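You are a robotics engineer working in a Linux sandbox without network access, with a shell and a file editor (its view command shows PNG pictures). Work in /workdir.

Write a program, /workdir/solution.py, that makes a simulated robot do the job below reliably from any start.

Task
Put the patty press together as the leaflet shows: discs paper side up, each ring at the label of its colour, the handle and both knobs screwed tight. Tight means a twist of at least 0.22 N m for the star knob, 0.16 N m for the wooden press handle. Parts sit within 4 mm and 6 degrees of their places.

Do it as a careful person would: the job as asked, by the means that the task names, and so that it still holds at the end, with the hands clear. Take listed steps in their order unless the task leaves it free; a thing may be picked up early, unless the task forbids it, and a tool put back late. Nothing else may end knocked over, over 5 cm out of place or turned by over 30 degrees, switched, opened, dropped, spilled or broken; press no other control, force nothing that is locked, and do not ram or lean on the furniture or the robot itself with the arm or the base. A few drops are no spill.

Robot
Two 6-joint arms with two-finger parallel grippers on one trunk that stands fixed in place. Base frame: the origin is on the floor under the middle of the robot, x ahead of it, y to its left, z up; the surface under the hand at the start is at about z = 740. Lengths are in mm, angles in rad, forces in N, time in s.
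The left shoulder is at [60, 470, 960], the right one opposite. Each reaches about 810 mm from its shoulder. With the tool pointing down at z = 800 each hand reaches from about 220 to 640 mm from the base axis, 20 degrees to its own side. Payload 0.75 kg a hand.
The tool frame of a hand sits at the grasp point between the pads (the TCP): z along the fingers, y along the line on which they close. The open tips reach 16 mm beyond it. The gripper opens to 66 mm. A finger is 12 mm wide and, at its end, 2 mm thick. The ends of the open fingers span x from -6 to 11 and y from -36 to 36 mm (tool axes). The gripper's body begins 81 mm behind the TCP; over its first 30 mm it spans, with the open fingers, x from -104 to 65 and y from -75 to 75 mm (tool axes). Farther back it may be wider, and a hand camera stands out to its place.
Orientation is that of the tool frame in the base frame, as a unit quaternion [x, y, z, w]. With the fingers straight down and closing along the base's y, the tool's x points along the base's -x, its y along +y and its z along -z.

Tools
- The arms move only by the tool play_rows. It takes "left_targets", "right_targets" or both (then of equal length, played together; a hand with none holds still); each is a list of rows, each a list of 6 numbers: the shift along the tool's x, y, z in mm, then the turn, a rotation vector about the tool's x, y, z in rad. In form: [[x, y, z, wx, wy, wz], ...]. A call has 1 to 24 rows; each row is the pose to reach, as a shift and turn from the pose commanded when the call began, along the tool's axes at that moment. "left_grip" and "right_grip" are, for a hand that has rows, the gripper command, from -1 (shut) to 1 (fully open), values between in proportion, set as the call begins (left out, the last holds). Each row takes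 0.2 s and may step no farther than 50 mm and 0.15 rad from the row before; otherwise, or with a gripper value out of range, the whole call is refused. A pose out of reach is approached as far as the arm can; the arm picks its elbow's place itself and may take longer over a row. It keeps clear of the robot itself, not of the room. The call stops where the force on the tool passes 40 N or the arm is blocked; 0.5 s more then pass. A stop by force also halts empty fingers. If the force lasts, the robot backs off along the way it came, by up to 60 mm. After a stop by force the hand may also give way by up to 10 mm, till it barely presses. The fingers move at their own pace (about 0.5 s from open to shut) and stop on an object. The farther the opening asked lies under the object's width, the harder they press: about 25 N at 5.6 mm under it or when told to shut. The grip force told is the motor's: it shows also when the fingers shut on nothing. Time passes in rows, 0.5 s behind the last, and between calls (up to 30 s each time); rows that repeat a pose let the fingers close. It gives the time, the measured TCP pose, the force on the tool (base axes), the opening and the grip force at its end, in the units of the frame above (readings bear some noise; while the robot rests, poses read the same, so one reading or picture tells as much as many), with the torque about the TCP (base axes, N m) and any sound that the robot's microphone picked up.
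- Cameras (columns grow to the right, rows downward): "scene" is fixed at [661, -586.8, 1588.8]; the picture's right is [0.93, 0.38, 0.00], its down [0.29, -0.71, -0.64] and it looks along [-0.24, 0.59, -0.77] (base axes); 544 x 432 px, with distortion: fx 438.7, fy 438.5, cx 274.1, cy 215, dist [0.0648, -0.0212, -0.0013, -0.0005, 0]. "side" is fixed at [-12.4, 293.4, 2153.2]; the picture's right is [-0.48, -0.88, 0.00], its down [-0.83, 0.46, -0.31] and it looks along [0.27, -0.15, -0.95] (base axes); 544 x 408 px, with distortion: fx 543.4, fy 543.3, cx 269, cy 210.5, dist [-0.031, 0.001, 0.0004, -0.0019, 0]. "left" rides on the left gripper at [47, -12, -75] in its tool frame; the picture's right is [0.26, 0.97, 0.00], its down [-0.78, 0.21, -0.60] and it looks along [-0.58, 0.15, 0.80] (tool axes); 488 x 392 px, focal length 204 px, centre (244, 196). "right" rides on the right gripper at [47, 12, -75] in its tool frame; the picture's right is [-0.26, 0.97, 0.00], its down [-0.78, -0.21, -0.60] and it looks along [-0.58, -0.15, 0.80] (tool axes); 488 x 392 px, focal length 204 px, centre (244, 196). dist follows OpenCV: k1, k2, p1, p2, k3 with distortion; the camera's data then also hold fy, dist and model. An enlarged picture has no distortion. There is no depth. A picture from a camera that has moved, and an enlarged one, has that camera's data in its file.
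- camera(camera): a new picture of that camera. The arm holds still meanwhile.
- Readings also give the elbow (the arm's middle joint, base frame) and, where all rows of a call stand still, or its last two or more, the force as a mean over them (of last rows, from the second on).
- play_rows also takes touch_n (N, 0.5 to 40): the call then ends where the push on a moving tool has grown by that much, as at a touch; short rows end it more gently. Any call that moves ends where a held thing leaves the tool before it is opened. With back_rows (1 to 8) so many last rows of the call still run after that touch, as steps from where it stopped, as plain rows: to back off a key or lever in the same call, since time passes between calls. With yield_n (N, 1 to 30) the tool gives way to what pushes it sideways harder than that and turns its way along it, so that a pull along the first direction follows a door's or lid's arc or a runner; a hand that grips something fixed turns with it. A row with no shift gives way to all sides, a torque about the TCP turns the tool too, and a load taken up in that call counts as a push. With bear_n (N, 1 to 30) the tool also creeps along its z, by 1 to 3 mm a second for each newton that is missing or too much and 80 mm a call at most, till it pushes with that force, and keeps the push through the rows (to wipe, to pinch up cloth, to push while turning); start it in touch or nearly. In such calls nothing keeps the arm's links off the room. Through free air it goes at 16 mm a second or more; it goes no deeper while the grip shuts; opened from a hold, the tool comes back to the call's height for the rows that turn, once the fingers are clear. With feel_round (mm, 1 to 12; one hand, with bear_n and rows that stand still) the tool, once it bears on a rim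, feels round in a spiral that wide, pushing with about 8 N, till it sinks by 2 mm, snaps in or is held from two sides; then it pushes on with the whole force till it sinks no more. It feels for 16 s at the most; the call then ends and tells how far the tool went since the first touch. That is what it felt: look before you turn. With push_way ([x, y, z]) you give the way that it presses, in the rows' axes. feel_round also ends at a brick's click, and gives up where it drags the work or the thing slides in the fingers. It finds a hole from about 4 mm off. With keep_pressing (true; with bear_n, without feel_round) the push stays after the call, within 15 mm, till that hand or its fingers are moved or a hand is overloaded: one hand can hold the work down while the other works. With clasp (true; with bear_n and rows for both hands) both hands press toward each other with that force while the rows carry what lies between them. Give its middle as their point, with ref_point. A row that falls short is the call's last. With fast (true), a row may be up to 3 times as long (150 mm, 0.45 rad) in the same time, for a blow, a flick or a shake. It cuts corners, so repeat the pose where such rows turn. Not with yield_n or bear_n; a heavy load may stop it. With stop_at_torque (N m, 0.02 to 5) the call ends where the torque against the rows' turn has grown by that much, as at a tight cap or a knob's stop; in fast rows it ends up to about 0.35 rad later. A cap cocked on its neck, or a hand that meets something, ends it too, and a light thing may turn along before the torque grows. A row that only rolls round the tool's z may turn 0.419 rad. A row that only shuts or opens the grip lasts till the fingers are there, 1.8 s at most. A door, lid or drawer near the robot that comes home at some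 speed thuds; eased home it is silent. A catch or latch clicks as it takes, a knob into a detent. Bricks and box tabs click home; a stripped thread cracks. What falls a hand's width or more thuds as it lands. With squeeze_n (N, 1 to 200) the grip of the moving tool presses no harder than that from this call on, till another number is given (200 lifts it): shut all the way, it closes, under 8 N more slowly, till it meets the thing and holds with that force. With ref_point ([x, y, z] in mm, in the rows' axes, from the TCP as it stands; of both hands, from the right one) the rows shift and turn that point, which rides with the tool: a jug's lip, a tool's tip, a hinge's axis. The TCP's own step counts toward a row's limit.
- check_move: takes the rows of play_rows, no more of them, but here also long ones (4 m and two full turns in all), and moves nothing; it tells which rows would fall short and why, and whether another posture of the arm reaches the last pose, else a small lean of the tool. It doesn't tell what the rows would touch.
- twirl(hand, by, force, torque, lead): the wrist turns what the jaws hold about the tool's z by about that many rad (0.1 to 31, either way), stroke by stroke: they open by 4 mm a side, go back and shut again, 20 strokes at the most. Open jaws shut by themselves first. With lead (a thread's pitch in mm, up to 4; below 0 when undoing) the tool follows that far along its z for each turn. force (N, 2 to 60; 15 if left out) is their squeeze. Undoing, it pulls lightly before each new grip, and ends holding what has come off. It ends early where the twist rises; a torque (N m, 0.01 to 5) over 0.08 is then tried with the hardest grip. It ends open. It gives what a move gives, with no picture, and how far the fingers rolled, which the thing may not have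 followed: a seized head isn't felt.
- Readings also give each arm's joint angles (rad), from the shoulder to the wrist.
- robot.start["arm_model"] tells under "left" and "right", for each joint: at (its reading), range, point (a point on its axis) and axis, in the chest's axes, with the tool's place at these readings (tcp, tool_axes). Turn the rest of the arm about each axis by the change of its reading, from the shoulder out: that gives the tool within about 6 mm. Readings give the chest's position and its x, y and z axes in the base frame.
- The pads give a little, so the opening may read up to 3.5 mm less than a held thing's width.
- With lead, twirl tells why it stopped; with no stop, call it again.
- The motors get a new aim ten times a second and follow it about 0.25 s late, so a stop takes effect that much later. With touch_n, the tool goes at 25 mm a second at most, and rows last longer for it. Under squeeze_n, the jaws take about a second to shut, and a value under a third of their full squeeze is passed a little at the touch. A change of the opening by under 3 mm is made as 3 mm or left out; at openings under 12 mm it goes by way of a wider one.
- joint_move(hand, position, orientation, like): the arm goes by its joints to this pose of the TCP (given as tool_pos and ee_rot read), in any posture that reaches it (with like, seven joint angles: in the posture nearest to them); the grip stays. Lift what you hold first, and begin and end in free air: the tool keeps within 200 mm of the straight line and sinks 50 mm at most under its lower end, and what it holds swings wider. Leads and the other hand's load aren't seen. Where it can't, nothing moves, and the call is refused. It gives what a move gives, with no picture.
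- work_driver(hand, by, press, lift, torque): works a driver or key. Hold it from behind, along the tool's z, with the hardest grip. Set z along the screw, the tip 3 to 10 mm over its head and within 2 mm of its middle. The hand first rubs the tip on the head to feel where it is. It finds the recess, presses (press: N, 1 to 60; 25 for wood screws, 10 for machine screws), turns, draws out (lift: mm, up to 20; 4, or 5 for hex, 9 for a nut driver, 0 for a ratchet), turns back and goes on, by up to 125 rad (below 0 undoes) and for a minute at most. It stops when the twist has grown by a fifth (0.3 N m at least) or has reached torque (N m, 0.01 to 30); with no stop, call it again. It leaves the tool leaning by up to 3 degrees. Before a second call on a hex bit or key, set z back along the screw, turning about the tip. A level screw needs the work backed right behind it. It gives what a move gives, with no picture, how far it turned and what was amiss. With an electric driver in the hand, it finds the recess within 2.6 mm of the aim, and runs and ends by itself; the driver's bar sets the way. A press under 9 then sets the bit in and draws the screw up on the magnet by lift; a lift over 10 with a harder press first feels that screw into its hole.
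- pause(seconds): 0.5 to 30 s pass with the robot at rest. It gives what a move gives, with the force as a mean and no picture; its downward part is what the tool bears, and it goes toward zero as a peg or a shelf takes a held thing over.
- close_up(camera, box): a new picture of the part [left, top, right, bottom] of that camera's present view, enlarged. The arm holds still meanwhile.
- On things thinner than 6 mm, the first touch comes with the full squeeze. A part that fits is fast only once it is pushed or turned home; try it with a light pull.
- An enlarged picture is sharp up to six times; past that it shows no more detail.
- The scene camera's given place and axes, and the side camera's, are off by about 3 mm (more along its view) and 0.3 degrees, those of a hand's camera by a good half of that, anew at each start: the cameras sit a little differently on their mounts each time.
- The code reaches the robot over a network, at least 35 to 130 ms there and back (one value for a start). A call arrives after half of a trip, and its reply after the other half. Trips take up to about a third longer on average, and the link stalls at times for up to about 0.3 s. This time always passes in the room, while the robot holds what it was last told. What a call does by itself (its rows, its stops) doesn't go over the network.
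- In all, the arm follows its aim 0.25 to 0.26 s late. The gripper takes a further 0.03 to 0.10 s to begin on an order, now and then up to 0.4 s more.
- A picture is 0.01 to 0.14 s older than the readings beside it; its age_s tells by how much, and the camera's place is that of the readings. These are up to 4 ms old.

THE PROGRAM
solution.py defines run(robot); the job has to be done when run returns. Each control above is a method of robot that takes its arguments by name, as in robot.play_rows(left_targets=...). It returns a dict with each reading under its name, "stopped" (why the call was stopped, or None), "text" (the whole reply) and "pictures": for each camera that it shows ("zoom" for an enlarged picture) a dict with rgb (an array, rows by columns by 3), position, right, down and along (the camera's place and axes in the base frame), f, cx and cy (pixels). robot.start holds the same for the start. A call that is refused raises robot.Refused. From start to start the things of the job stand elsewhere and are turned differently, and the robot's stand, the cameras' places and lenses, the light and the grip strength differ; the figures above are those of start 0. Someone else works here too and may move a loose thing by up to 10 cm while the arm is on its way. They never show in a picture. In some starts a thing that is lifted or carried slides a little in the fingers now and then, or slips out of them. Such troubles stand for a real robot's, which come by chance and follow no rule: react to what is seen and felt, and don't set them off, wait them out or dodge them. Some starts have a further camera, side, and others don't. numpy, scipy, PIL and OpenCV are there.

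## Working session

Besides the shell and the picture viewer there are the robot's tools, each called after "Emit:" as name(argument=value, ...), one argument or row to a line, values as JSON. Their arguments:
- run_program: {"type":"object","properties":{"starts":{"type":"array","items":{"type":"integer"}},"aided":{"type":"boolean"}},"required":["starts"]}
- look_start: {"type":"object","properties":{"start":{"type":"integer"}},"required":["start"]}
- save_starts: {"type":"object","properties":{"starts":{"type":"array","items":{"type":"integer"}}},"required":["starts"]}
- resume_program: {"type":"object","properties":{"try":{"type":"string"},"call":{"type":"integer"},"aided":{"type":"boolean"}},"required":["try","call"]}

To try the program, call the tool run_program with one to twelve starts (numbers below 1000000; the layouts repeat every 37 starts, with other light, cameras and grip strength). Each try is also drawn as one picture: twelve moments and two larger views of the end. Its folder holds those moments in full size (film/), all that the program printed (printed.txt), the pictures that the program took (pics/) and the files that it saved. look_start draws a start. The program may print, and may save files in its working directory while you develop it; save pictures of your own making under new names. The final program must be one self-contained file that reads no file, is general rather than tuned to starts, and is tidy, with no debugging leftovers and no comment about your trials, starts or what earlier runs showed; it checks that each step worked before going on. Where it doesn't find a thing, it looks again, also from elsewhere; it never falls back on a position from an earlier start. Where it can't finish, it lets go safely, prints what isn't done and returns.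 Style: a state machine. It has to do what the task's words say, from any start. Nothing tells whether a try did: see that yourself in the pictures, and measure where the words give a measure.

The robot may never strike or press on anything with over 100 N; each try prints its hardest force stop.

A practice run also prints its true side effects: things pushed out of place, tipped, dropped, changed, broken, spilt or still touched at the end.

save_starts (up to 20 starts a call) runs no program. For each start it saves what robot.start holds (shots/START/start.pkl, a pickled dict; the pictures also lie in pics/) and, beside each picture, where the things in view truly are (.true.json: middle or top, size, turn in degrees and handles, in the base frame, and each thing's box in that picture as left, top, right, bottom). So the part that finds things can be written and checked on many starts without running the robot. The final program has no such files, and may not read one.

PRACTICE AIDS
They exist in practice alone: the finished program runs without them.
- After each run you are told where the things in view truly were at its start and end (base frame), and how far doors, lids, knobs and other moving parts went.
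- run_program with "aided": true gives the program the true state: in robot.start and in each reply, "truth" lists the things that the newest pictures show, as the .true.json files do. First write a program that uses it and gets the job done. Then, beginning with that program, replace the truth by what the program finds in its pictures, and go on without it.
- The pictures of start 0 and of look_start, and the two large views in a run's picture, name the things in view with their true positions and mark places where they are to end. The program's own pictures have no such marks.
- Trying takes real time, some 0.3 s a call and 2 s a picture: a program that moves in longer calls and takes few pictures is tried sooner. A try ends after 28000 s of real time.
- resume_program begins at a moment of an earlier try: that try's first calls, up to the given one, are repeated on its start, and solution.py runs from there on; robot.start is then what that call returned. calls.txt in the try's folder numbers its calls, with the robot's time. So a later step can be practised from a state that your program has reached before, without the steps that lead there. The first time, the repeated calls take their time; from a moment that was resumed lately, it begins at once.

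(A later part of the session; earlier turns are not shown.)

```bash
cd /workdir && cat src/h_world.py src/d_parts.py
```

```text
# ---------------------------------------------------------------------------
# What is known of the table
# ---------------------------------------------------------------------------

@dataclass(eq=False)
class Thing:
    """A loose part."""
    kind: Kind
    T: np.ndarray
    merit: float = 1.0          # how well it was seen
    home: np.ndarray = None     # for a part that lies askew on the press, its former pose on the table

    @property
    def middle(self):
        return apply(self.T, (0, 0, self.kind.height / 2))

    @property
    def stands(self):
        return self.T[2, 2] > 0.9

    @property
    def table_pose(self):
        return resting(self) if self.home is None else self.home

    def overlaps(self, other):
        a, b = (thing.T @ pose((0, 0, thing.kind.height / 2)) for thing in (self, other))
        spines = [apply(T, np.linspace(-140, 140, 29)[:, None] * EX * (thing.kind is BAR))[:, :2]
                  for T, thing in ((a, self), (b, other))]
        return norm(spines[0][:, None] - spines[1], axis=2).min() < max(0.8 * (self.kind.radius + other.kind.radius), 22)


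def lying(kind):
    """The pose of a part on its side at the origin, for those that can lie."""
    rise = 8.5 * DEG if kind is HANDLE else 0.0
    height = 16.3 if kind is HANDLE else kind.radius
    return pose((0, 0, TABLE + height), rot((math.pi / 2 - rise) * EY)) @ pose((0, 0, -kind.height / 2))


def resting(thing):
    """The nearest pose in which a part rests."""
    kind, T = thing.kind, thing.T
    if thing.home is not None:
        return T
    if thing.stands:
        return upright((*T[:2, 3], TABLE), heading(T[:, 0]))
    return upright((*thing.middle[:2], 0), heading(T[:, 2])) @ lying(kind)


def rests(kind, fallen):
    """Ways in which a part may be met with: pose, turns about the vertical, height of its plainest edges."""
    standing = (pose((0, 0, TABLE)), kind.yaws if kind in (BAR, KNOB) else (0.0,), TABLE + kind.rim)
    on_side = (lying(kind), np.arange(0, 360 if kind is HANDLE else 180, 15) * DEG, TABLE + kind.radius)
    if kind is HANDLE:
        return [on_side, standing]
    return [standing, on_side] if fallen and kind in (SLEEVE, SPRING) else [standing]


def on_table(picture, thing):
    """Whether the picture has the part's colour on it and the bare table round it."""
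    kind, T = thing.kind, thing.T
    colour = np.median(colours_at(picture, kind.skin, kind.shape, T), axis=0)
    if not all(low < value < high for value, (low, high) in zip(colour, kind.looks)):
        return False
    shadow = apply(T, kind.skin)[:, :2]
    ways = np.array([level(angle)[:2] for angle in np.arange(0, 360, 10) * DEG])
    fringe = np.c_[shadow[(shadow @ ways.T).argmax(0)] + 7 * ways, np.full(len(ways), TABLE)]
    if kind is BAR:
        fringe = apply(T, [(x, y, 0) for x in range(-150, 151, 15) for y in (-24, 24)])
    return is_table(colours_at(picture, apply(inv(T), fringe), kind.shape, T)).mean() > 0.42


def sightings(picture, kinds, fallen):
    """The parts of these kinds that a wide picture shows on the table, best first."""
    found = []
    for kind in kinds:
        coarse = 2.0 if kind is BAR else 1.0
        for rest, yaws, height in rests(kind, fallen):
            starts = guesses(picture, kind.shape, rest, yaws, height, 30, coarse, 0.2)
            for T in [T for T in starts if on_table(picture, Thing(kind, T))][:6]:
                fit = refine([picture], kind.shape, Fit(T, scatter(3, 2, 0.01, 0.08)), None, (), 4 * coarse)
                sharp = picture.f / norm(fit.T[:3, 3] - picture.place[:3, 3])
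                thing = Thing(kind, fit.T, fit.support ** 3 * fit.shown * math.sqrt(sharp))
                if fit.support > 0.75 and fit.shown > 0.5 and on_table(picture, thing):
                    found.append(thing)
    return sorted(found, key=lambda thing: -thing.merit)


@dataclass(eq=False)
class Slot:
    """A place in the press. Heights are those of the part's foot over the plate."""
    name: str
    kind: Kind
    x: float
    entry: float            # where the part first meets what takes it
    seat: float             # where it ends
    twist: float = 0.0      # N m from which it is tight, if it is screwed
    height: float = None    # where the part is; None while the place is empty
    aside: tuple = (0, 0)   # how far the place lies from its middle, for the play of the bar
    tight: bool = False

    @property
    def filled(self):
        return self.height is not None

    @property
    def done(self):
        return self.filled and (self.tight or not self.twist)


def leaflet_steps():
    pins = [(f"at the {colour} label", x) for colour, x in LABEL_X.items()]
    posts = [("on the red side's post", -POST_X), ("on the green side's post", POST_X)]
    return ([Slot("disc " + where, DISC, x, PIN_TOP, 0) for where, x in pins]
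            + [Slot(kind.name, kind, LABEL_X[colour], 9, 0) for colour, kind in RINGS.items()]
            + [Slot("follower " + where, FOLLOWER, x, 26, 9) for where, x in pins]
            + [Slot("sleeve " + where, SLEEVE, x, POST_TOP, 0) for where, x in posts]
            + [Slot("bar", BAR, 0, POST_TOP, 46), Slot("handle", HANDLE, 0, 70, 58, 0.16)]
            + [Slot("spring " + where, SPRING, x, POST_TOP, 58) for where, x in posts]
            + [Slot("knob " + where, KNOB, x, POST_TOP, 88, 0.22) for where, x in posts])


class Room:
    """A map of how high things stand, in several copies that are widened by growing margins."""

    CELL, MARGINS = 2.0, np.array([2, 4, 8, 14, 22])
    STAND_FRONT, STAND_TOP, NEIGHBOURS = 184.0, 840.0, 105.0

    def __init__(self, clouds, outline):
        self.size = ((REGION[1] - REGION[0]) / self.CELL).astype(int)
        heights = np.full(self.size, TABLE, np.float32)
        points = np.vstack(clouds)
        np.maximum.at(heights, self.cells(points), points[:, 2])
        x, y = (low + self.CELL * np.arange(count) for low, count in zip(REGION[0], self.size))
        heights[x < self.STAND_FRONT] = self.STAND_TOP
        heights[:, (y < outline[:, 1].min() - self.NEIGHBOURS) | (y > outline[:, 1].max() + self.NEIGHBOURS)] = TABLE + 130
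        self.maps = np.array([cv2.dilate(heights, cv2.getStructuringElement(cv2.MORPH_ELLIPSE, (m + 1, m + 1)))
                              for m in self.MARGINS.tolist()])

    def cells(self, points):
        return tuple(np.clip(np.round((points[:, :2] - REGION[0]) / self.CELL).astype(int), 0, self.size - 1).T)

    def clearance(self, points, upward=1.0):
        """The widest margin that all points keep: sideways, and by the share `upward` also above things."""
        rows, columns = self.cells(points)
        free = (points[:, 2] >= self.maps[:, rows, columns] + upward * self.MARGINS[:, None]).all(1)
        return int((self.MARGINS * free).max())


class Sight(Enum):
    SEEN = auto()
    HIDDEN = auto()     # too little of the thing's place is in view
    MISSED = auto()     # the place is in view, but the thing isn't


class World:
    def __init__(self, calibration):
        self.calibration, self.leaflet, self.ground = calibration, Leaflet(), Ground()
        self.things, self.slots, self.has_base = [], leaflet_steps(), False

    def place_of(self, slot, height=None):
        return self.calibration.base @ pose(np.r_[slot.aside, slot.seat if height is None else height] + slot.x * EX)

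    def assembled(self, without=None):
        return [(slot.kind, self.place_of(slot, slot.height)) for slot in self.slots
                if slot.filled and slot is not without]

    def occluders(self, without=None):
        return [(kind.shape, T, 1.0) for kind, T in self.assembled(without)]

    def wanted(self):
        """The kinds of the parts that aren't in the press yet, one entry for each part."""
        return [slot.kind for slot in self.slots if not slot.filled]

    def missing(self):
        wanted = self.wanted()
        return [kind for kind in dict.fromkeys(wanted) if sum(t.kind is kind for t in self.things) < wanted.count(kind)]

    def room(self, without=None):
        solids = [(BASE, self.calibration.base)] + self.assembled(without)
        solids += [(thing.kind, thing.T) for thing in self.things if thing is not without]
        return Room([apply(T, kind.skin) for kind, T in solids] + [apply(self.leaflet.T, Leaflet.SKIN)],
                    self.ground.outline)

    def find_base(self, hand, picture):
        """Looks for the base all over a wide picture; True if it is found."""
        fits, back = [], inv(self.calibration.base)
        for guess in guesses(picture, BASE.shape, pose((0, 0, TABLE + PLATE)), BASE.yaws, TABLE + PLATE, 8, 2.2, 0.15):
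            for T in (guess, guess @ upright((0, -16, 0), math.pi)):
                others = [(shape, T @ back @ place, margin) for shape, place, margin in self.occluders()]
                prior = self.calibration.expect(hand, T, scatter(8, 0.2, 0.001, 0.06))
                fits.append(refine([picture], BASE.shape, prior, None, others, 10))
        best = max(fits, key=lambda fit: fit.support * fit.count, default=None)
        if best is None or best.support < 0.72 or best.count < 100:
            return False
        self.calibration.put_base(best.T, 10, 0.05)
        self.has_base = True
        return self.track_base(hand, [picture]) is Sight.SEEN

    def track_base(self, hand, pictures, others=()):
        """Corrects the calibration by the base, if the pictures show it near where it is expected."""
        prior = self.calibration.expect(hand, self.calibration.base, scatter(0.01, 0.2, 0.001, 0.0001), True)
        others, camera = self.occluders() + list(others), pictures[0].place
        if np.trace(prior.spread[3:, 3:]) > 0.03 ** 2:
            starts = [turned(prior.T, roll * DEG * camera[:3, 2], camera[:3, 3]) for roll in (-6, -3, 0, 3, 6)]
            fit, least = search(pictures, BASE.shape, prior, starts, others, 30), 50
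        else:
            fit, least = search(pictures, BASE.shape, prior, (), others, 10), 20
        if fit.support < (0.7 if fit.count > 80 else 0.88) or fit.count < least:
            return Sight.MISSED if fit.count > 100 * fit.support else Sight.HIDDEN
        self.calibration.learn(hand, prior, fit, True)
        for picture in pictures:
            hand.placed(picture)
        return Sight.SEEN

    def track_stud(self, hand, pictures, others):
        """Measures where the bar holds its stud, for the handle."""
        bar, handle = (slot for slot in self.slots if slot.kind in (BAR, HANDLE))
        prior = self.calibration.expect(hand, self.place_of(bar), scatter(0.7, 0.3, 0.003, 0.005), True)
        fit = search(pictures, BAR.shape, prior, (), self.occluders(bar) + others, 5)
        if fit.support > 0.75 and fit.count > 40:
            T = self.calibration.learn(hand, prior, fit, True)
            bar.aside = handle.aside = np.clip(apply(inv(self.calibration.base), T[:3, 3])[:2], -2, 2)

    def find_on_press(self, hand, slot):
        """The pose of a slot's part, if an enlarged picture shows it in or near its place."""
        kind, others = slot.kind, self.occluders(slot)
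        heights = np.linspace(slot.seat, slot.entry, 2 + int(slot.entry - slot.seat) // 14)
        places = [self.place_of(slot, height) for height in heights]
        picture = hand.placed(hand.look_at(np.vstack([apply(inv(hand.T) @ T, kind.skin) for T in places]), 45))
        fits = [search([picture], kind.shape, Fit(T, scatter(1.5, 3, 0.02, 0.3)), spins(kind, T), others, 6)
                for T in places]
        best = max(fits, key=lambda fit: fit.support)
        tilts = np.array([(0, 0, 0), (1, 0, 0), (-1, 0, 0), (0, 1, 0), (0, -1, 0)]) * (0.06 if kind is BAR else 0.2)
        for T in sweep(picture, kind.shape, [T @ pose(R=rot(tilt)) for T in places for tilt in tilts],
                       40 * picture.f / WIDE_F, others, 8):
            fit = search([picture], kind.shape, Fit(T, scatter(4, 6, 0.15, 0.3)), spins(kind, T), others, 4)
            if fit.support > best.support + 0.08 and fit.count > 50:
                best = fit
        return best.T if best.support > kind.sure and best.count > 25 else None

    def height_in(self, slot, T):
        """The height at which a part at T sits in a slot; None if it doesn't."""
        off = inv(self.place_of(slot)) @ T
        highest = slot.entry - slot.seat - 1 if slot.twist else 3.2
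        if norm(off[:2, 3]) > 3.2 or off[2, 3] > highest or off[2, 2] < math.cos(5.5 * DEG):
            return None
        return slot.seat + max(0.0, off[2, 3]) * (slot.twist > 0)

    def mask(self, picture):
        """Masks the press and the leaflet."""
        base = self.calibration.base
        picture.cover(apply(base, BASE.skin[BASE.skin[:, 2] <= 0]))
        for sign in (-1, 1):
            picture.cover(apply(base, [(sign * POST_X + x, y, z) for x in (-6, 6) for y in (-6, 6) for z in (0, POST_TOP)]))
        for kind, T in self.assembled():
            picture.cover(apply(T, kind.skin))
        if self.leaflet.T is not None:
            picture.cover(apply(self.leaflet.T, Leaflet.SHAPE.edges(None)[:, :3]))

    def scan(self, hand, picture, fallen=False):
        """Brings the list of loose parts up to date with a wide picture that the hand has just taken."""
        self.mask(picture)
        self.things = [thing for thing in self.things if not is_gone(picture, thing)]
        seen, met = sightings(picture, dict.fromkeys(self.wanted()), fallen), []
        for new in seen:
            if any(new.overlaps(thing) for thing in met):
                continue
            met.append(new)
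            known = [thing for thing in self.things if thing.overlaps(new)]
            if len(known) == 1 and known[0].kind is new.kind and known[0].stands == new.stands:
                if new.merit > 0.8 * known[0].merit or norm(new.middle - known[0].middle) > 15:
                    known[0].T, known[0].merit = resting(new), new.merit
                continue
            new = confirmed(hand, new, [rival for rival in seen if rival.overlaps(new)])
            if new is not None:
                self.things = [thing for thing in self.things if not thing.overlaps(new)] + [new]


def is_gone(picture, thing):
    """Whether a picture has the bare table where a part was."""
    if picture.shows(picture.project(apply(thing.T, thing.kind.skin))).mean() < 0.8:
        return False
    colours = colours_at(picture, thing.kind.skin, thing.kind.shape, thing.T)
    return (is_table(colours) & (colours[:, 0] > -0.35)).mean() > 0.85


def confirmed(hand, thing, rivals):
    """The one of some overlapping sightings that an enlarged picture bears out, if any."""
    picture = hand.look_closely(thing.kind, thing.T)
    fits = [(search([picture], rival.kind.shape, Fit(rival.T, scatter(4, 3, 0.015, 0.15)), spins(rival.kind, rival.T), (), 4),
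             rival) for rival in rivals[:4]]
    fit, best = max(fits, key=lambda pair: pair[0].support * pair[0].shown ** 0.5 / pair[1].kind.sure)
    if fit.support < (0.85 if best.kind is BAR else best.kind.sure):
        return None
    return Thing(best.kind, resting(Thing(best.kind, fit.T)), best.merit)


def spins(kind, T):
    """The turns of a part about its axis that a search has to try."""
    return [T] if kind is BAR else [T @ upright((0, 0, 0), yaw) for yaw in kind.yaws]


def find_slid(picture, kind, held, others):
    """The best fit of a part that may have slid and swung between the pads; all in tool axes."""
    pad, sliding = np.array([2.0, 0, 9]), np.diag(np.square([4, 0.5, 4, 0.02, 0.12, 0.02]))
    swung = [turned(held, angle * DEG * EY, pad) for angle in range(-40, 41, 8)]
    starts = [shifted(T, depth * UP) for T in swung for depth in (-5, 0, 6)]
    fits = [refine([picture], kind.shape, Fit(T, sliding), None, others, 10)
            for T in sweep(picture, kind.shape, starts, 18 * picture.f / WIDE_F, others, 6)]
    return max(fits, key=lambda fit: fit.count, default=Fit(held, sliding))

# ---------------------------------------------------------------------------
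# The parts, the leaflet and the gripper
# ---------------------------------------------------------------------------

TABLE = 740.0
REGION = np.array([(150, -700), (900, 700)])
PLATE, PIN_X, PIN_TOP, POST_X, POST_TOP = 14.0, 78.0, 4.6, 137.0, 100.0
TINTS = {"red": unit(np.array([2.0, -1, -1])), "yellow": unit(np.array([1.0, 0.4, -1.4])),
         "green": unit(np.array([-1.0, 1.4, -0.4]))}
LIGHTER = unit(np.ones(3))
LABEL_X, LABEL_Y = dict(zip(TINTS, (-PIN_X, 0.0, PIN_X))), -44.0


def base_shape():
    """Its origin is on the plate at the middle pin; x runs from the red label to the green one."""
    shape = Shape().box((-159.2, -55, -PLATE), (159.2, 39, 0)).rectangle(-159.2, 159.2, -55, 39, 0, spacing=4)
    for colour, x in LABEL_X.items():
        shape.rectangle(x - 28, x + 28, LABEL_Y - 9.2, LABEL_Y + 9.2, 0, tint=-TINTS[colour], spacing=2.5)
        shape.tube(0, 3.6, 0, PIN_TOP, x).circle(2.6, PIN_TOP, x, 12, weight=0.4).circle(3.6, 0, x, 16, weight=0.4)
    for x in (-POST_X, POST_X):
        shape.tube(0, 4.9, 0, POST_TOP, x).flank(4.9, 3, 4.9, POST_TOP - 12, x, spacing=3)
        shape.circle(4.9, 0, x, 16, weight=0.5).circle(3.9, POST_TOP, x, 16, weight=0.5)
    return shape


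def disc_shape():
    return (Shape().tube(0, 25.2, 0, 7.7).tube(0, 23.9, 0, 9).flank(25.25, 0, 25.25, 7.7)
            .circle(23.5, 9).circle(25.25, 7.7).circle(25.25, 0))


def ring_shape():
    return (Shape().tube(26, 29.5, 1, 25).tube(27, 29.5, 0, 26).flank(29.5, 0, 29.5, 26)
            .circle(29.5, 26).circle(29.5, 0).circle(27, 26).circle(26, 25).circle(26, 1))


def follower_shape():
    return (Shape().tube(0, 25, 0, 8.8).tube(0, 12, 0, 35).tube(0, 11, 0, 36)
            .flank(25.25, 1.2, 25.25, 9).flank(12, 11, 12, 35).circle(25.25, 9).circle(25.25, 1.2)
            .circle(12, 11, count=36).circle(12, 35, count=36).circle(11, 36, count=36))


def sleeve_shape():
    return (Shape().tube(5.65, 11, 0, 45.1).tube(6.65, 11, 0, 46).flank(11, 0, 11, 46).circle(11, 0, count=36)
            .circle(10.95, 46, count=36).circle(6.65, 46, count=36).circle(5.65, 45.1, count=36))


def spring_shape():
    """The wire ends on its x axis."""
    shape = Shape().tube(7.2, 8.9, 0, 26).flank(9.2, 1, 9.2, 26, weight=0.6).circle(9.2, 1.3, count=24, weight=0.6)
    angle = -(np.arange(36)[:, None] + 0.5) * 10 * DEG
    out = np.hstack([np.cos(angle), np.sin(angle), 0 * angle])
    for radius, z in ((6.1, 28.7), (6.85, 29.8), (8.35, 29.8), (9.1, 28.7)):
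        shape.edge(radius * out + (z + 0.5 * angle) * UP, np.cross(UP, out), out)
    return shape


def knob_shape():
    """A lobe lies on its x axis."""
    shape = Shape().tube(0, 16.2, 9, 20.8).tube(0, 13.6, 9, 24).tube(0, 8, 0, 9)
    angle = np.arange(72)[:, None] * 5 * DEG
    out = np.hstack([np.cos(angle), np.sin(angle), 0 * angle])
    for mean, wave, z in ((14.8, 1.2, 24), (17.6, 1.4, 20.8), (17.6, 1.4, 9)):
        radius = mean + wave * np.cos(6 * angle)
        shape.edge(radius * out + z * UP, unit(radius * np.cross(UP, out) - 6 * wave * np.sin(6 * angle) * out), out)
    return shape


def handle_shape():
    """Its origin is at the narrow end, where the thread is."""
    profile = [(13.12, 0), (13.15, 16.3), (17.17, 26.4), (18.2, 36.5), (16.2, 44.6), (9.0, 48.7)]
    shape = Shape().circle(5.2, 0, count=16).circle(*profile[0], count=36).circle(*profile[-1], count=24, weight=0.15)
    shape.circle(*profile[-2], count=36, weight=0.4).circle(*profile[-3], count=36, weight=0.2)
    for low, high in zip(profile, profile[1:]):
        shape.flank(*low, *high, spacing=1.5)
        radii, heights = np.linspace(low, high, 4).T
        for k in range(3):
            shape.tube(0, radii[k:k + 2].min(), *heights[k:k + 2])
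    return shape


def bar_shape():
    """It has a hole for each post, and a stud for the handle."""
    shape = Shape().box((-154.6, -16.6, 0), (154.6, 16.6, 12))
    shape.rectangle(-154.6, 154.6, -16.6, 16.6, 12).rectangle(-155, 155, -17, 17, 0.4, weight=0.5)
    shape.circle(6.25, 12, -POST_X, 36).circle(6.25, 12, POST_X, 36)
    return shape.tube(0, 3.9, 12, 23).flank(3.9, 12, 3.9, 22.5).circle(3.2, 23.5, count=16).circle(3.9, 12, count=16)


def leaflet_shape():
    """The sheet; its origin is the middle of its lower edge, and x points through it to the back."""
    shape = Shape().box((0, -210, 0), (2, 210, 297))
    for a, b, across in (((-210, 0), (210, 0), -UP), ((-210, 297), (210, 297), UP),
                         ((-210, 0), (-210, 297), -EY), ((210, 0), (210, 297), EY)):
        shape.line((0, *a), (0, *b), across, spacing=8, tint=-unit(np.array([2.0, 1, 0])))
    return shape


def fingertip_shape(width):
    """The edges by which the fingertips stand out in the hand's own camera."""
    shape = Shape()
    for sign in (1, -1):
        near, far, outer, far_root, near_root = (
            (x, sign * (width / 2 + y), z) for x, y, z in
            ((8.3, -0.07, 15.7), (-1.56, -0.07, 15.7), (8.3, 1.65, 15.7), (-11.9, 2.75, -14), (14.2, 14.8, -14)))
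        shape.line(near, far, UP - sign * EY, 0.8, tint=LIGHTER).line(near, outer, UP, 0.6, tint=LIGHTER)
        shape.line(far, far_root, -EX - sign * EY, 1.5, tint=LIGHTER)
        shape.line(outer, near_root, EX + sign * EY, 1.5, tint=LIGHTER)
    return shape


def finger_hulls(width):
    """Corners of the convex pieces of both fingers, in tool axes."""
    blade = [(8.6, -0.3, 16), (8.6, 2, 16), (-1.9, -0.3, 16), (-1.9, 2, 16),
             (-25.5, 6.2, -55), (21, 6, -50), (21.5, 27, -45), (-21, 27, -45), (-25.5, 27, -55)]
    root = [(x, y, z) for y in (5, 27) for x, z in
            ((20, -43), (26, -44), (30, -48), (31, -54), (26, -60), (26, -80), (-22, -80), (-22, -55))]
    return [(np.array(hull, float) + (0, width / 2, 0)) * (1, sign, 1) for hull in (blade, root) for sign in (1, -1)]


def finger_skin(width):
    """Points on the outer faces of the fingers, in tool axes."""
    z = np.r_[15.7:-30:-3.5, -34:-72:-7]
    marks = (-50, -14, 15.7)
    low, high, thick = (np.interp(z, marks, ends) for ends in ((-25, -11.9, -1.6), (28, 14.2, 8.3), (27, 14.8, 1.7)))
    return np.array([(x0 + a * (x1 - x0), sign * (width / 2 + b * y), depth)
                     for depth, x0, x1, y in zip(z, low, high, thick) for sign in (1, -1)
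                     for a, b in ((0, 0.3), (0, 1), (0.25, 1), (0.5, 1), (0.75, 1), (1, 1), (1, 0.3))])


GRIPPER_BODY = (Shape().box((-30, -77, -100), (30, 77, -72)).box((30, -34, -100), (67, 34, -71))
                .box((-111, -30, -152), (-30, 30, -94)).box((-38, -36, -240), (38, 36, -100)).skin(10.0))
WIDE_F, WIDE_SIZE = 204.1, np.array([488, 392])


def camera_mount(side):
    sign = 1 if side == "left" else -1
    along = unit(np.array([-0.5763, 0.153 * sign, 0.8027]))
    right = unit(np.cross(along, UP) * np.sign(np.cross(along, UP)[1]))
    return pose((47, -12 * sign, -75), np.stack([right, np.cross(along, right), along], 1))


@dataclass(eq=False)
class Kind:
    """A kind of part. Its origin is at its foot, and z is up when it stands as it does in the press."""
    name: str
    shape: Shape
    radius: float
    height: float
    rim: float              # height of the edges that stand out from above
    grip: float             # height at which the pads take it
    width: float            # across the jaws
    looks: tuple            # ranges of brightness, warmth and greenness against the table
    yaws: tuple = (0.0,)    # turns about z that look different
    sure: float = 0.62      # support from which a fit in an enlarged picture is believed

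    def __post_init__(self):
        self.skin = self.shape.skin(4.0)


STEEL = ((-0.6, 1.5), (0.1, 0.52), (-0.12, 0.08))
DISC = Kind("disc", disc_shape(), 25, 9, 9, 5.5, 50, ((-0.1, 0.9), (0.45, 1.2), (-0.12, 0.12)))
RINGS = {colour: Kind(colour + " ring", ring_shape(), 29.5, 26, 26, 17, 59, looks) for colour, looks in (
    ("red", ((-1.4, 0.2), (0.45, 2.2), (-1.2, -0.2))),
    ("yellow", ((-1.1, 0.5), (0.6, 2.2), (0.03, 0.6))),
    ("green", ((-1.4, 0.2), (-0.3, 0.45), (0.14, 0.9))))}
FOLLOWER = Kind("follower", follower_shape(), 25, 36, 9, 26, 24, STEEL)
SLEEVE = Kind("sleeve", sleeve_shape(), 11, 46, 46, 33, 22, ((-1.8, -0.2), (-0.2, 0.35), (-0.1, 0.1)))
BAR = Kind("bar", bar_shape(), 17, 24, 12, 6.5, 34, STEEL, tuple(np.arange(0, 180, 3) * DEG))
HANDLE = Kind("handle", handle_shape(), 18.2, 49, 37, 34, 36, ((-1.2, 0.3), (0.5, 1.5), (-0.25, 0.03)))
SPRING = Kind("spring", spring_shape(), 9.3, 30, 29, 18, 18.5, ((-0.9, 1.0), (0.03, 0.45), (-0.1, 0.08)),
              tuple(np.arange(0, 360, 90) * DEG), 0.55)
KNOB = Kind("knob", knob_shape(), 19, 24, 21, 16, 33, ((-1.4, 0.0), (0.0, 0.42), (-0.1, 0.08)),
            tuple(np.arange(0, 60, 12) * DEG), 0.55)
BASE = Kind("base", base_shape(), 0, POST_TOP, 0, 0, 0, STEEL, tuple(np.arange(0, 360, 4) * DEG))
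```

```bash
cd /workdir && cat exp/spy.py exp/lg.py mk brief exp/mv.py
```

```text
# ===== development only =====
import pickle, time, traceback, sys
np.set_printoptions(precision=1, suppress=True, linewidth=200)
PICS=[]; NOTES=open('notes.txt','w'); FITS=[]
def note(*a):
    print(*a,file=NOTES,flush=True)
class Spy:
    def __init__(s,robot): s.robot=robot; s.start=robot.start; s.Refused=robot.Refused; s.truth=robot.start.get('truth'); s.hands={}; s.tag=''; s.n=0; s.clock=0
    def __getattr__(s,name):
        f=getattr(s.robot,name)
        def call(**kw):
            if time.time()-T0>CAP: raise Cap()
            s.n+=1; r=f(**kw); s.clock=r.get('clock',s.clock)
            if name in('camera','close_up'):
                s.truth=r.get('truth'); h=s.hands.get(kw['camera']); d=dict(list(r['pictures'].values())[0]); d['rgb']=cv2.imencode('.jpg',d['rgb'],[1,97,cv2.IMWRITE_JPEG_SAMPLING_FACTOR,cv2.IMWRITE_JPEG_SAMPLING_FACTOR_444])[1]
                PICS.append(dict(n=s.n,tag=s.tag,cam=kw['camera'],data=d,truth=s.truth,**(dict(T=h.T,q=h.q,mount=h.mount,width=h.width,base=h.calibration.base) if h else {})))
            else:
                if r.get('stopped'): note('   STOP',s.n,r['stopped'])
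                for l in r['text'].split('\n'):
                    if 'ound' in l or 'heard' in l: note('   SOUND',s.n,l[-200:])
            return r
        return call
_picture=Hand.picture
def picture(s,data):
    p=_picture(s,data); p.index=len(PICS)-1; return p
Hand.picture=picture
MOVES=[]
_send=Hand.send
def send(s,commands,width=None,**o):
    m=dict(n=SPY.n,side=s.side,c0=s.command,q0=s.q,commands=np.array(commands),tag=SPY.tag,by=sys._getframe(1).f_code.co_name,by2=sys._getframe(2).f_code.co_name,load=JOB.held is not None and JOB.thing.kind.name); MOVES.append(m)
    try: _send(s,commands,width,**o)
    finally: m.update(q=s.q,F=s.force,M=s.torque,width=s.width,clock=SPY.clock)
Hand.send=send
_anchor=Hand.anchor
def anchor(s,command):
    m=dict(n=SPY.n,side=s.side,c0=s.command,q0=s.q,commands=np.array([command]),tag=SPY.tag,by='anchor',by2=sys._getframe(2).f_code.co_name,sense=s.sense.copy()); MOVES.append(m)
    try: _anchor(s,command)
    finally: m.update(q=s.q,F=s.force,M=s.torque,width=s.width,clock=SPY.clock)
Hand.anchor=anchor
CAP=8400; T0=time.time()
class Cap(Exception): pass
KINDS=[DISC,*RINGS.values(),FOLLOWER,SLEEVE,BAR,HANDLE,SPRING,KNOB,BASE]
def true_of(kind,T):
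    c=[t for t in (SPY.truth or []) if all(w in t['name'].split() for w in kind.name.split())]
    m=apply(T,(0,-8,43) if kind is BASE else (0,0,kind.height/2))
    if not c: return ''
    t=min(c,key=lambda t:norm(np.array(t['centre'])-m)); return 'err %s tilt %s'%(m-t['centre'],t['tilt'])
_search=search
def search(pictures,shape,prior,starts=(),others=(),reach=12.0):
    f=_search(pictures,shape,prior,starts,others,reach); k=[k for k in KINDS if k.shape is shape][0]
    names=[([q.name for q in KINDS if q.shape is o[0]][0],o[1],o[2]) for o in others]
    FITS.append(dict(pics=[(p.index,p.place.copy()) for p in pictures],kind=k.name,prior=(prior.T,prior.spread),T=f.T,others=names,support=f.support,starts=list(starts),reach=reach,by=sys._getframe(1).f_code.co_name))
    note('   fit%d'%(len(FITS)-1),sys._getframe(1).f_code.co_name,k.name,'sup %.2f n %d'%(f.support,f.count),change(prior.T,f.T)*[1,1,1,57,57,57]); return f
def wrapm(cls,name,after):
    f=getattr(cls,name)
    def g(s,*a,**k):
        r=f(s,*a,**k); after(s,r,*a,**k); return r
    setattr(cls,name,g)
def rel(T): return apply(inv(JOB.calibration.base),T[:3,3])
wrapm(Job,'locate',lambda s,r,kind,*a,**k:note('      at',r[:3,3],rel(r),true_of(kind,r)))
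wrapm(Job,'see_held',lambda s,r,*a,**k:note('      held',s.held[:3,3],'w',s.hand.width,true_of(s.thing.kind,s.hand.T@s.held)))
wrapm(Job,'see_base',lambda s,r,*a,**k:note('      base',true_of(BASE,s.calibration.base),'' if s.held is None else '| held '+true_of(s.thing.kind,s.hand.T@s.held)))
MM=[1,1,1,57,57,57]
def counted(name,fmt):
    f=getattr(Hand,name)
    def g(s,*a,**k):
        n=SPY.n; r=f(s,*a,**k); note('      '+name,SPY.n-n,'calls',*fmt(s,r,*a,**k)); return r
    setattr(Hand,name,g)
counted('come_down_to',lambda s,r,T:(change(s.T,T)*MM,))
STEPS=[]
wrapm(Hand,'steer',lambda s,r,T,p,*a:STEPS.append(s.miss(T,p)))
counted('lower',lambda s,r,T,p,*a,**k:(s.miss(T,p)*MM,rel(s.T@pose(p)),'' if k.get('guided') else ' '.join('%.1f'%norm(m[:2]) for m in STEPS),STEPS.clear() or ''))
counted('circle',lambda s,r,T,p,a,*b,**k:('%d'%(a/DEG),rel(s.T@pose(p)),'Mz %.2f w %.1f'%(r,s.width)))
wrapm(Job,'choose',lambda s,r:r is State.APPROACH and note('   plan',s.move.pick.hand.side,s.move.pick.lean,'%.1f %.1f'%(s.move.pick.cost,s.move.put.cost),s.thing.middle,None if s.move.spot is None else s.move.spot[:3,3]))
wrapm(Job,'survey',lambda s,r:note('   found',[(t.kind.name,*t.middle[:2].astype(int).tolist()) for t in s.world.things],'missing',[k.name for k in s.world.missing()]))
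_ps=plan_strokes
def plan_strokes(*a):
    r=_ps(*a); note('   strokes',r.hand.side,r.lean,'first %d span %d cost %.1f'%(r.first/DEG,r.span/DEG,r.cost)); return r
_fs=find_slid
def find_slid(p,k,h,o):
    r=_fs(p,k,h,o); note('   slid? sup %.2f n %d'%(r.support,r.count),change(h,r.T)*MM); return r
def dump(job):
    w=job.world; idx=lambda l,x:None if x is None else l.index(x)
    way=lambda y:y and (y.hand.side,y.lean,y.tool,y.cost)
    return dict(cal=(job.calibration.x,job.calibration.P),hands=[{k:v for k,v in vars(h).items() if k not in('robot','calibration','link','reply')} for h in job.hands],hand=job.hands.index(job.hand),
      things=[(t.kind.name,t.T,t.merit,t.home) for t in w.things],doubt=job.doubt,spent=dict(job.spent),slots=[{k:v for k,v in vars(s).items() if k in('height','tight','aside')} for s in w.slots],slot=idx(w.slots,job.slot),leaflet=w.leaflet.T,outline=w.ground.outline,held=job.held,
      thing=job.thing and (job.thing.kind.name,job.thing.T,w.things.index(job.thing) if job.thing in w.things else None),move=job.move and (way(job.move.pick),way(job.move.put),job.move.spot,job.move.cost))
def restore(job,d):
    w=job.world; K={k.name:k for k in KINDS}; H={h.side:h for h in job.hands}; job.calibration.x,job.calibration.P=d['cal']
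    for h,v in zip(job.hands,d['hands']): vars(h).update(v)
    job.hand=job.hands[d['hand']]; w.things=[Thing(K[n],*r) for n,*r in d['things']]; job.doubt=d.get('doubt',False); job.spent=Counter(d.get('spent',{})); w.has_base=True; w.leaflet.T=d['leaflet']; w.ground.outline=d['outline']; job.held=d['held']
    for s,v in zip(w.slots,d['slots']):
        if v.pop('filled',False): s.height=s.seat
        vars(s).update(v)
    job.slot=None if d['slot'] is None else w.slots[d['slot']]
    if d['thing']: job.thing=Thing(K[d['thing'][0]],d['thing'][1]) if d['thing'][2] is None else w.things[d['thing'][2]]
    if d['move']: job.move=Move(*[y and Way(H[y[0]],*y[1:]) for y in d['move'][:2]],*d['move'][2:])
SNAPS={}
def wrap_state(name):
    f=getattr(Job,name)
    def g(s):
        SPY.tag=name+' '+(s.slot.name[:12] if s.slot else ''); note('[%d] %s'%(SPY.n,SPY.tag),'t=%.0f cpu=%.0f real=%.0f'%(SPY.clock,time.process_time(),time.time()-T0))
        SNAPS.setdefault(SPY.n,pickle.dumps((name,dump(s))))
        if STOP(s,name): return State.END
        try: return f(s)
        except Trouble as e: note('   TROUBLE',e); raise
    setattr(Job,name,g)
for st in State:
    if st is not State.END: wrap_state(st.name.lower())
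STOP=lambda job,name:False
RESUME=None
def run(robot):
    global SPY,JOB
    SPY=Spy(robot)
    if RESUME: SPY.start=dict(robot.start,**RESUME[1]); SPY.n=RESUME[2]
    JOB=job=Job(SPY); SPY.hands={h.side:h for h in job.hands}
    try:
        if RESUME:
            name,d=pickle.loads(RESUME[0]); restore(job,d); Job.survey=lambda s:State[name.upper()]
        job.run()
    except Cap: print('CAP')
    except Exception: note(traceback.format_exc()); print(traceback.format_exc()[-600:])
    finally:
        pickle.dump(dict(pics=PICS,fits=FITS,snaps=SNAPS,moves=MOVES,start={k:v for k,v in SPY.start.items() if k not in('pictures','text')}),open('log.pkl','wb'))
        print('calls',SPY.n,'cpu %.0f'%time.process_time(),'done',sum(s.done for s in job.world.slots))
from dev import *
KINDS={k.name:k for k in [DISC,*RINGS.values(),FOLLOWER,SLEEVE,BAR,HANDLE,SPRING,KNOB,BASE]}
class Log:
    def __init__(s,run):
        s.d=pickle.load(open(f'runs/{run}/log.pkl','rb')); s.pics=s.d['pics']; s.fits=s.d['fits']; s.run=run
    def pic(s,i,place=None):
        e=s.pics[i]; d=dict(e['data']); d['rgb']=cv2.imdecode(d['rgb'],1); p=Picture(d,e['mount'])
        for h in finger_hulls(e['width']): p.cover(h)
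        p.place=e['T']@e['mount'] if place is None else place; return p
    def fit(s,k):
        f=s.fits[k]; return [s.pic(*x) for x in f['pics']],KINDS[f['kind']],Fit(*f['prior']),[(KINDS[n].shape,T,m) for n,T,m in f['others']],f
    def drawfit(s,k,scale=1,which=None):
        ps,kind,prior,others,f=s.fit(k); return [draw(p,[(kind.shape,f['T'],others)],scale) for p in ps]
    def job(s,n):
        ns={}; src=open('exp/spy.py').read(); g=globals(); exec(src[src.index('def dump'):src.index('SNAPS={}')].replace('for k in KINDS','for k in KINDS.values()'),g)
        class R: start=s.d['start']
        job=Job(R); name,d=pickle.loads(s.d['snaps'][n]); restore(job,d); return job
if __name__=='__main__':
    ims=[];names=[]
    for a in sys.argv[1:]:
        if '_' in a: L=Log(a); continue
        if a[0]=='p': ims.append(draw(L.pic(int(a[1:])),[],1)); names.append(a+' '+L.pics[int(a[1:])]['tag'])
        else:
            for im in L.drawfit(int(a)): ims.append(im); names.append('%s %s %s %.2f'%(L.run[4:],a,L.fits[int(a)]['by'],L.fits[int(a)]['support']))
    montage(ims,'tmp/m.png',3 if len(ims)<10 else 4,1 if len(ims)<10 else .75,names)
#!/bin/bash
# mk            -> final file;  mk spy [extra files] -> with logging;  mk resume RUN CALL [extra files]
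cd /workdir; cat src/[a-y]_*.py > solution.py
if [ "$1" = spy ]; then shift; cat exp/spy.py "$@" >> solution.py; fi
if [ "$1" = resume ]; then cat exp/spy.py "${@:4}" >> solution.py
python3 - "$2" "$3" >> solution.py <<'P'
import pickle,sys
L=pickle.load(open('runs/'+sys.argv[1]+'/log.pkl','rb')); n=int(sys.argv[2])
print('RESUME=pickle.loads(%r)'%pickle.dumps((L['snaps'][n],{k:v for k,v in L['start'].items() if k!='truth'},n)))
P
fi
python3 -m py_compile solution.py
#!/bin/bash
# brief RUN... : troubles and last lines
cd /workdir; for r in "$@"; do for d in runs/${r}*; do echo "== $d"; grep -n -B${B:-3} "TROUBLE\|Traceback\|STOP\|SOUND" $d/notes.txt | cut -c1-170 | tail -${N:-24}; tail -1 $d/notes.txt; done; done
from lg import *
np.set_printoptions(precision=1,suppress=True,linewidth=220,sign=' ')
L=Log(sys.argv[1]); a,b=map(int,sys.argv[2:4]); links={s:Linkage(L.d['start'],s) for s in('left','right')}
f=lambda v:' '.join('%6.1f'%x for x in v)
for m in L.d['moves']:
    if a<=m['n']<=b:
        k=links[m['side']]; c=m['commands']
        print(m['n'],(m['by2']+'/'+m['by'])[:12].ljust(12),len(c),'dc',f((c[-1]-m['c0'])*1e3),'|dq',f((m['q']-m['q0'])*1e3),'|c-q',f((c[-1]-m['q'])*1e3),'|dp',f(change(k.forward(m['q0']),k.forward(m['q']))[:3]))
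print(m['q'])
```

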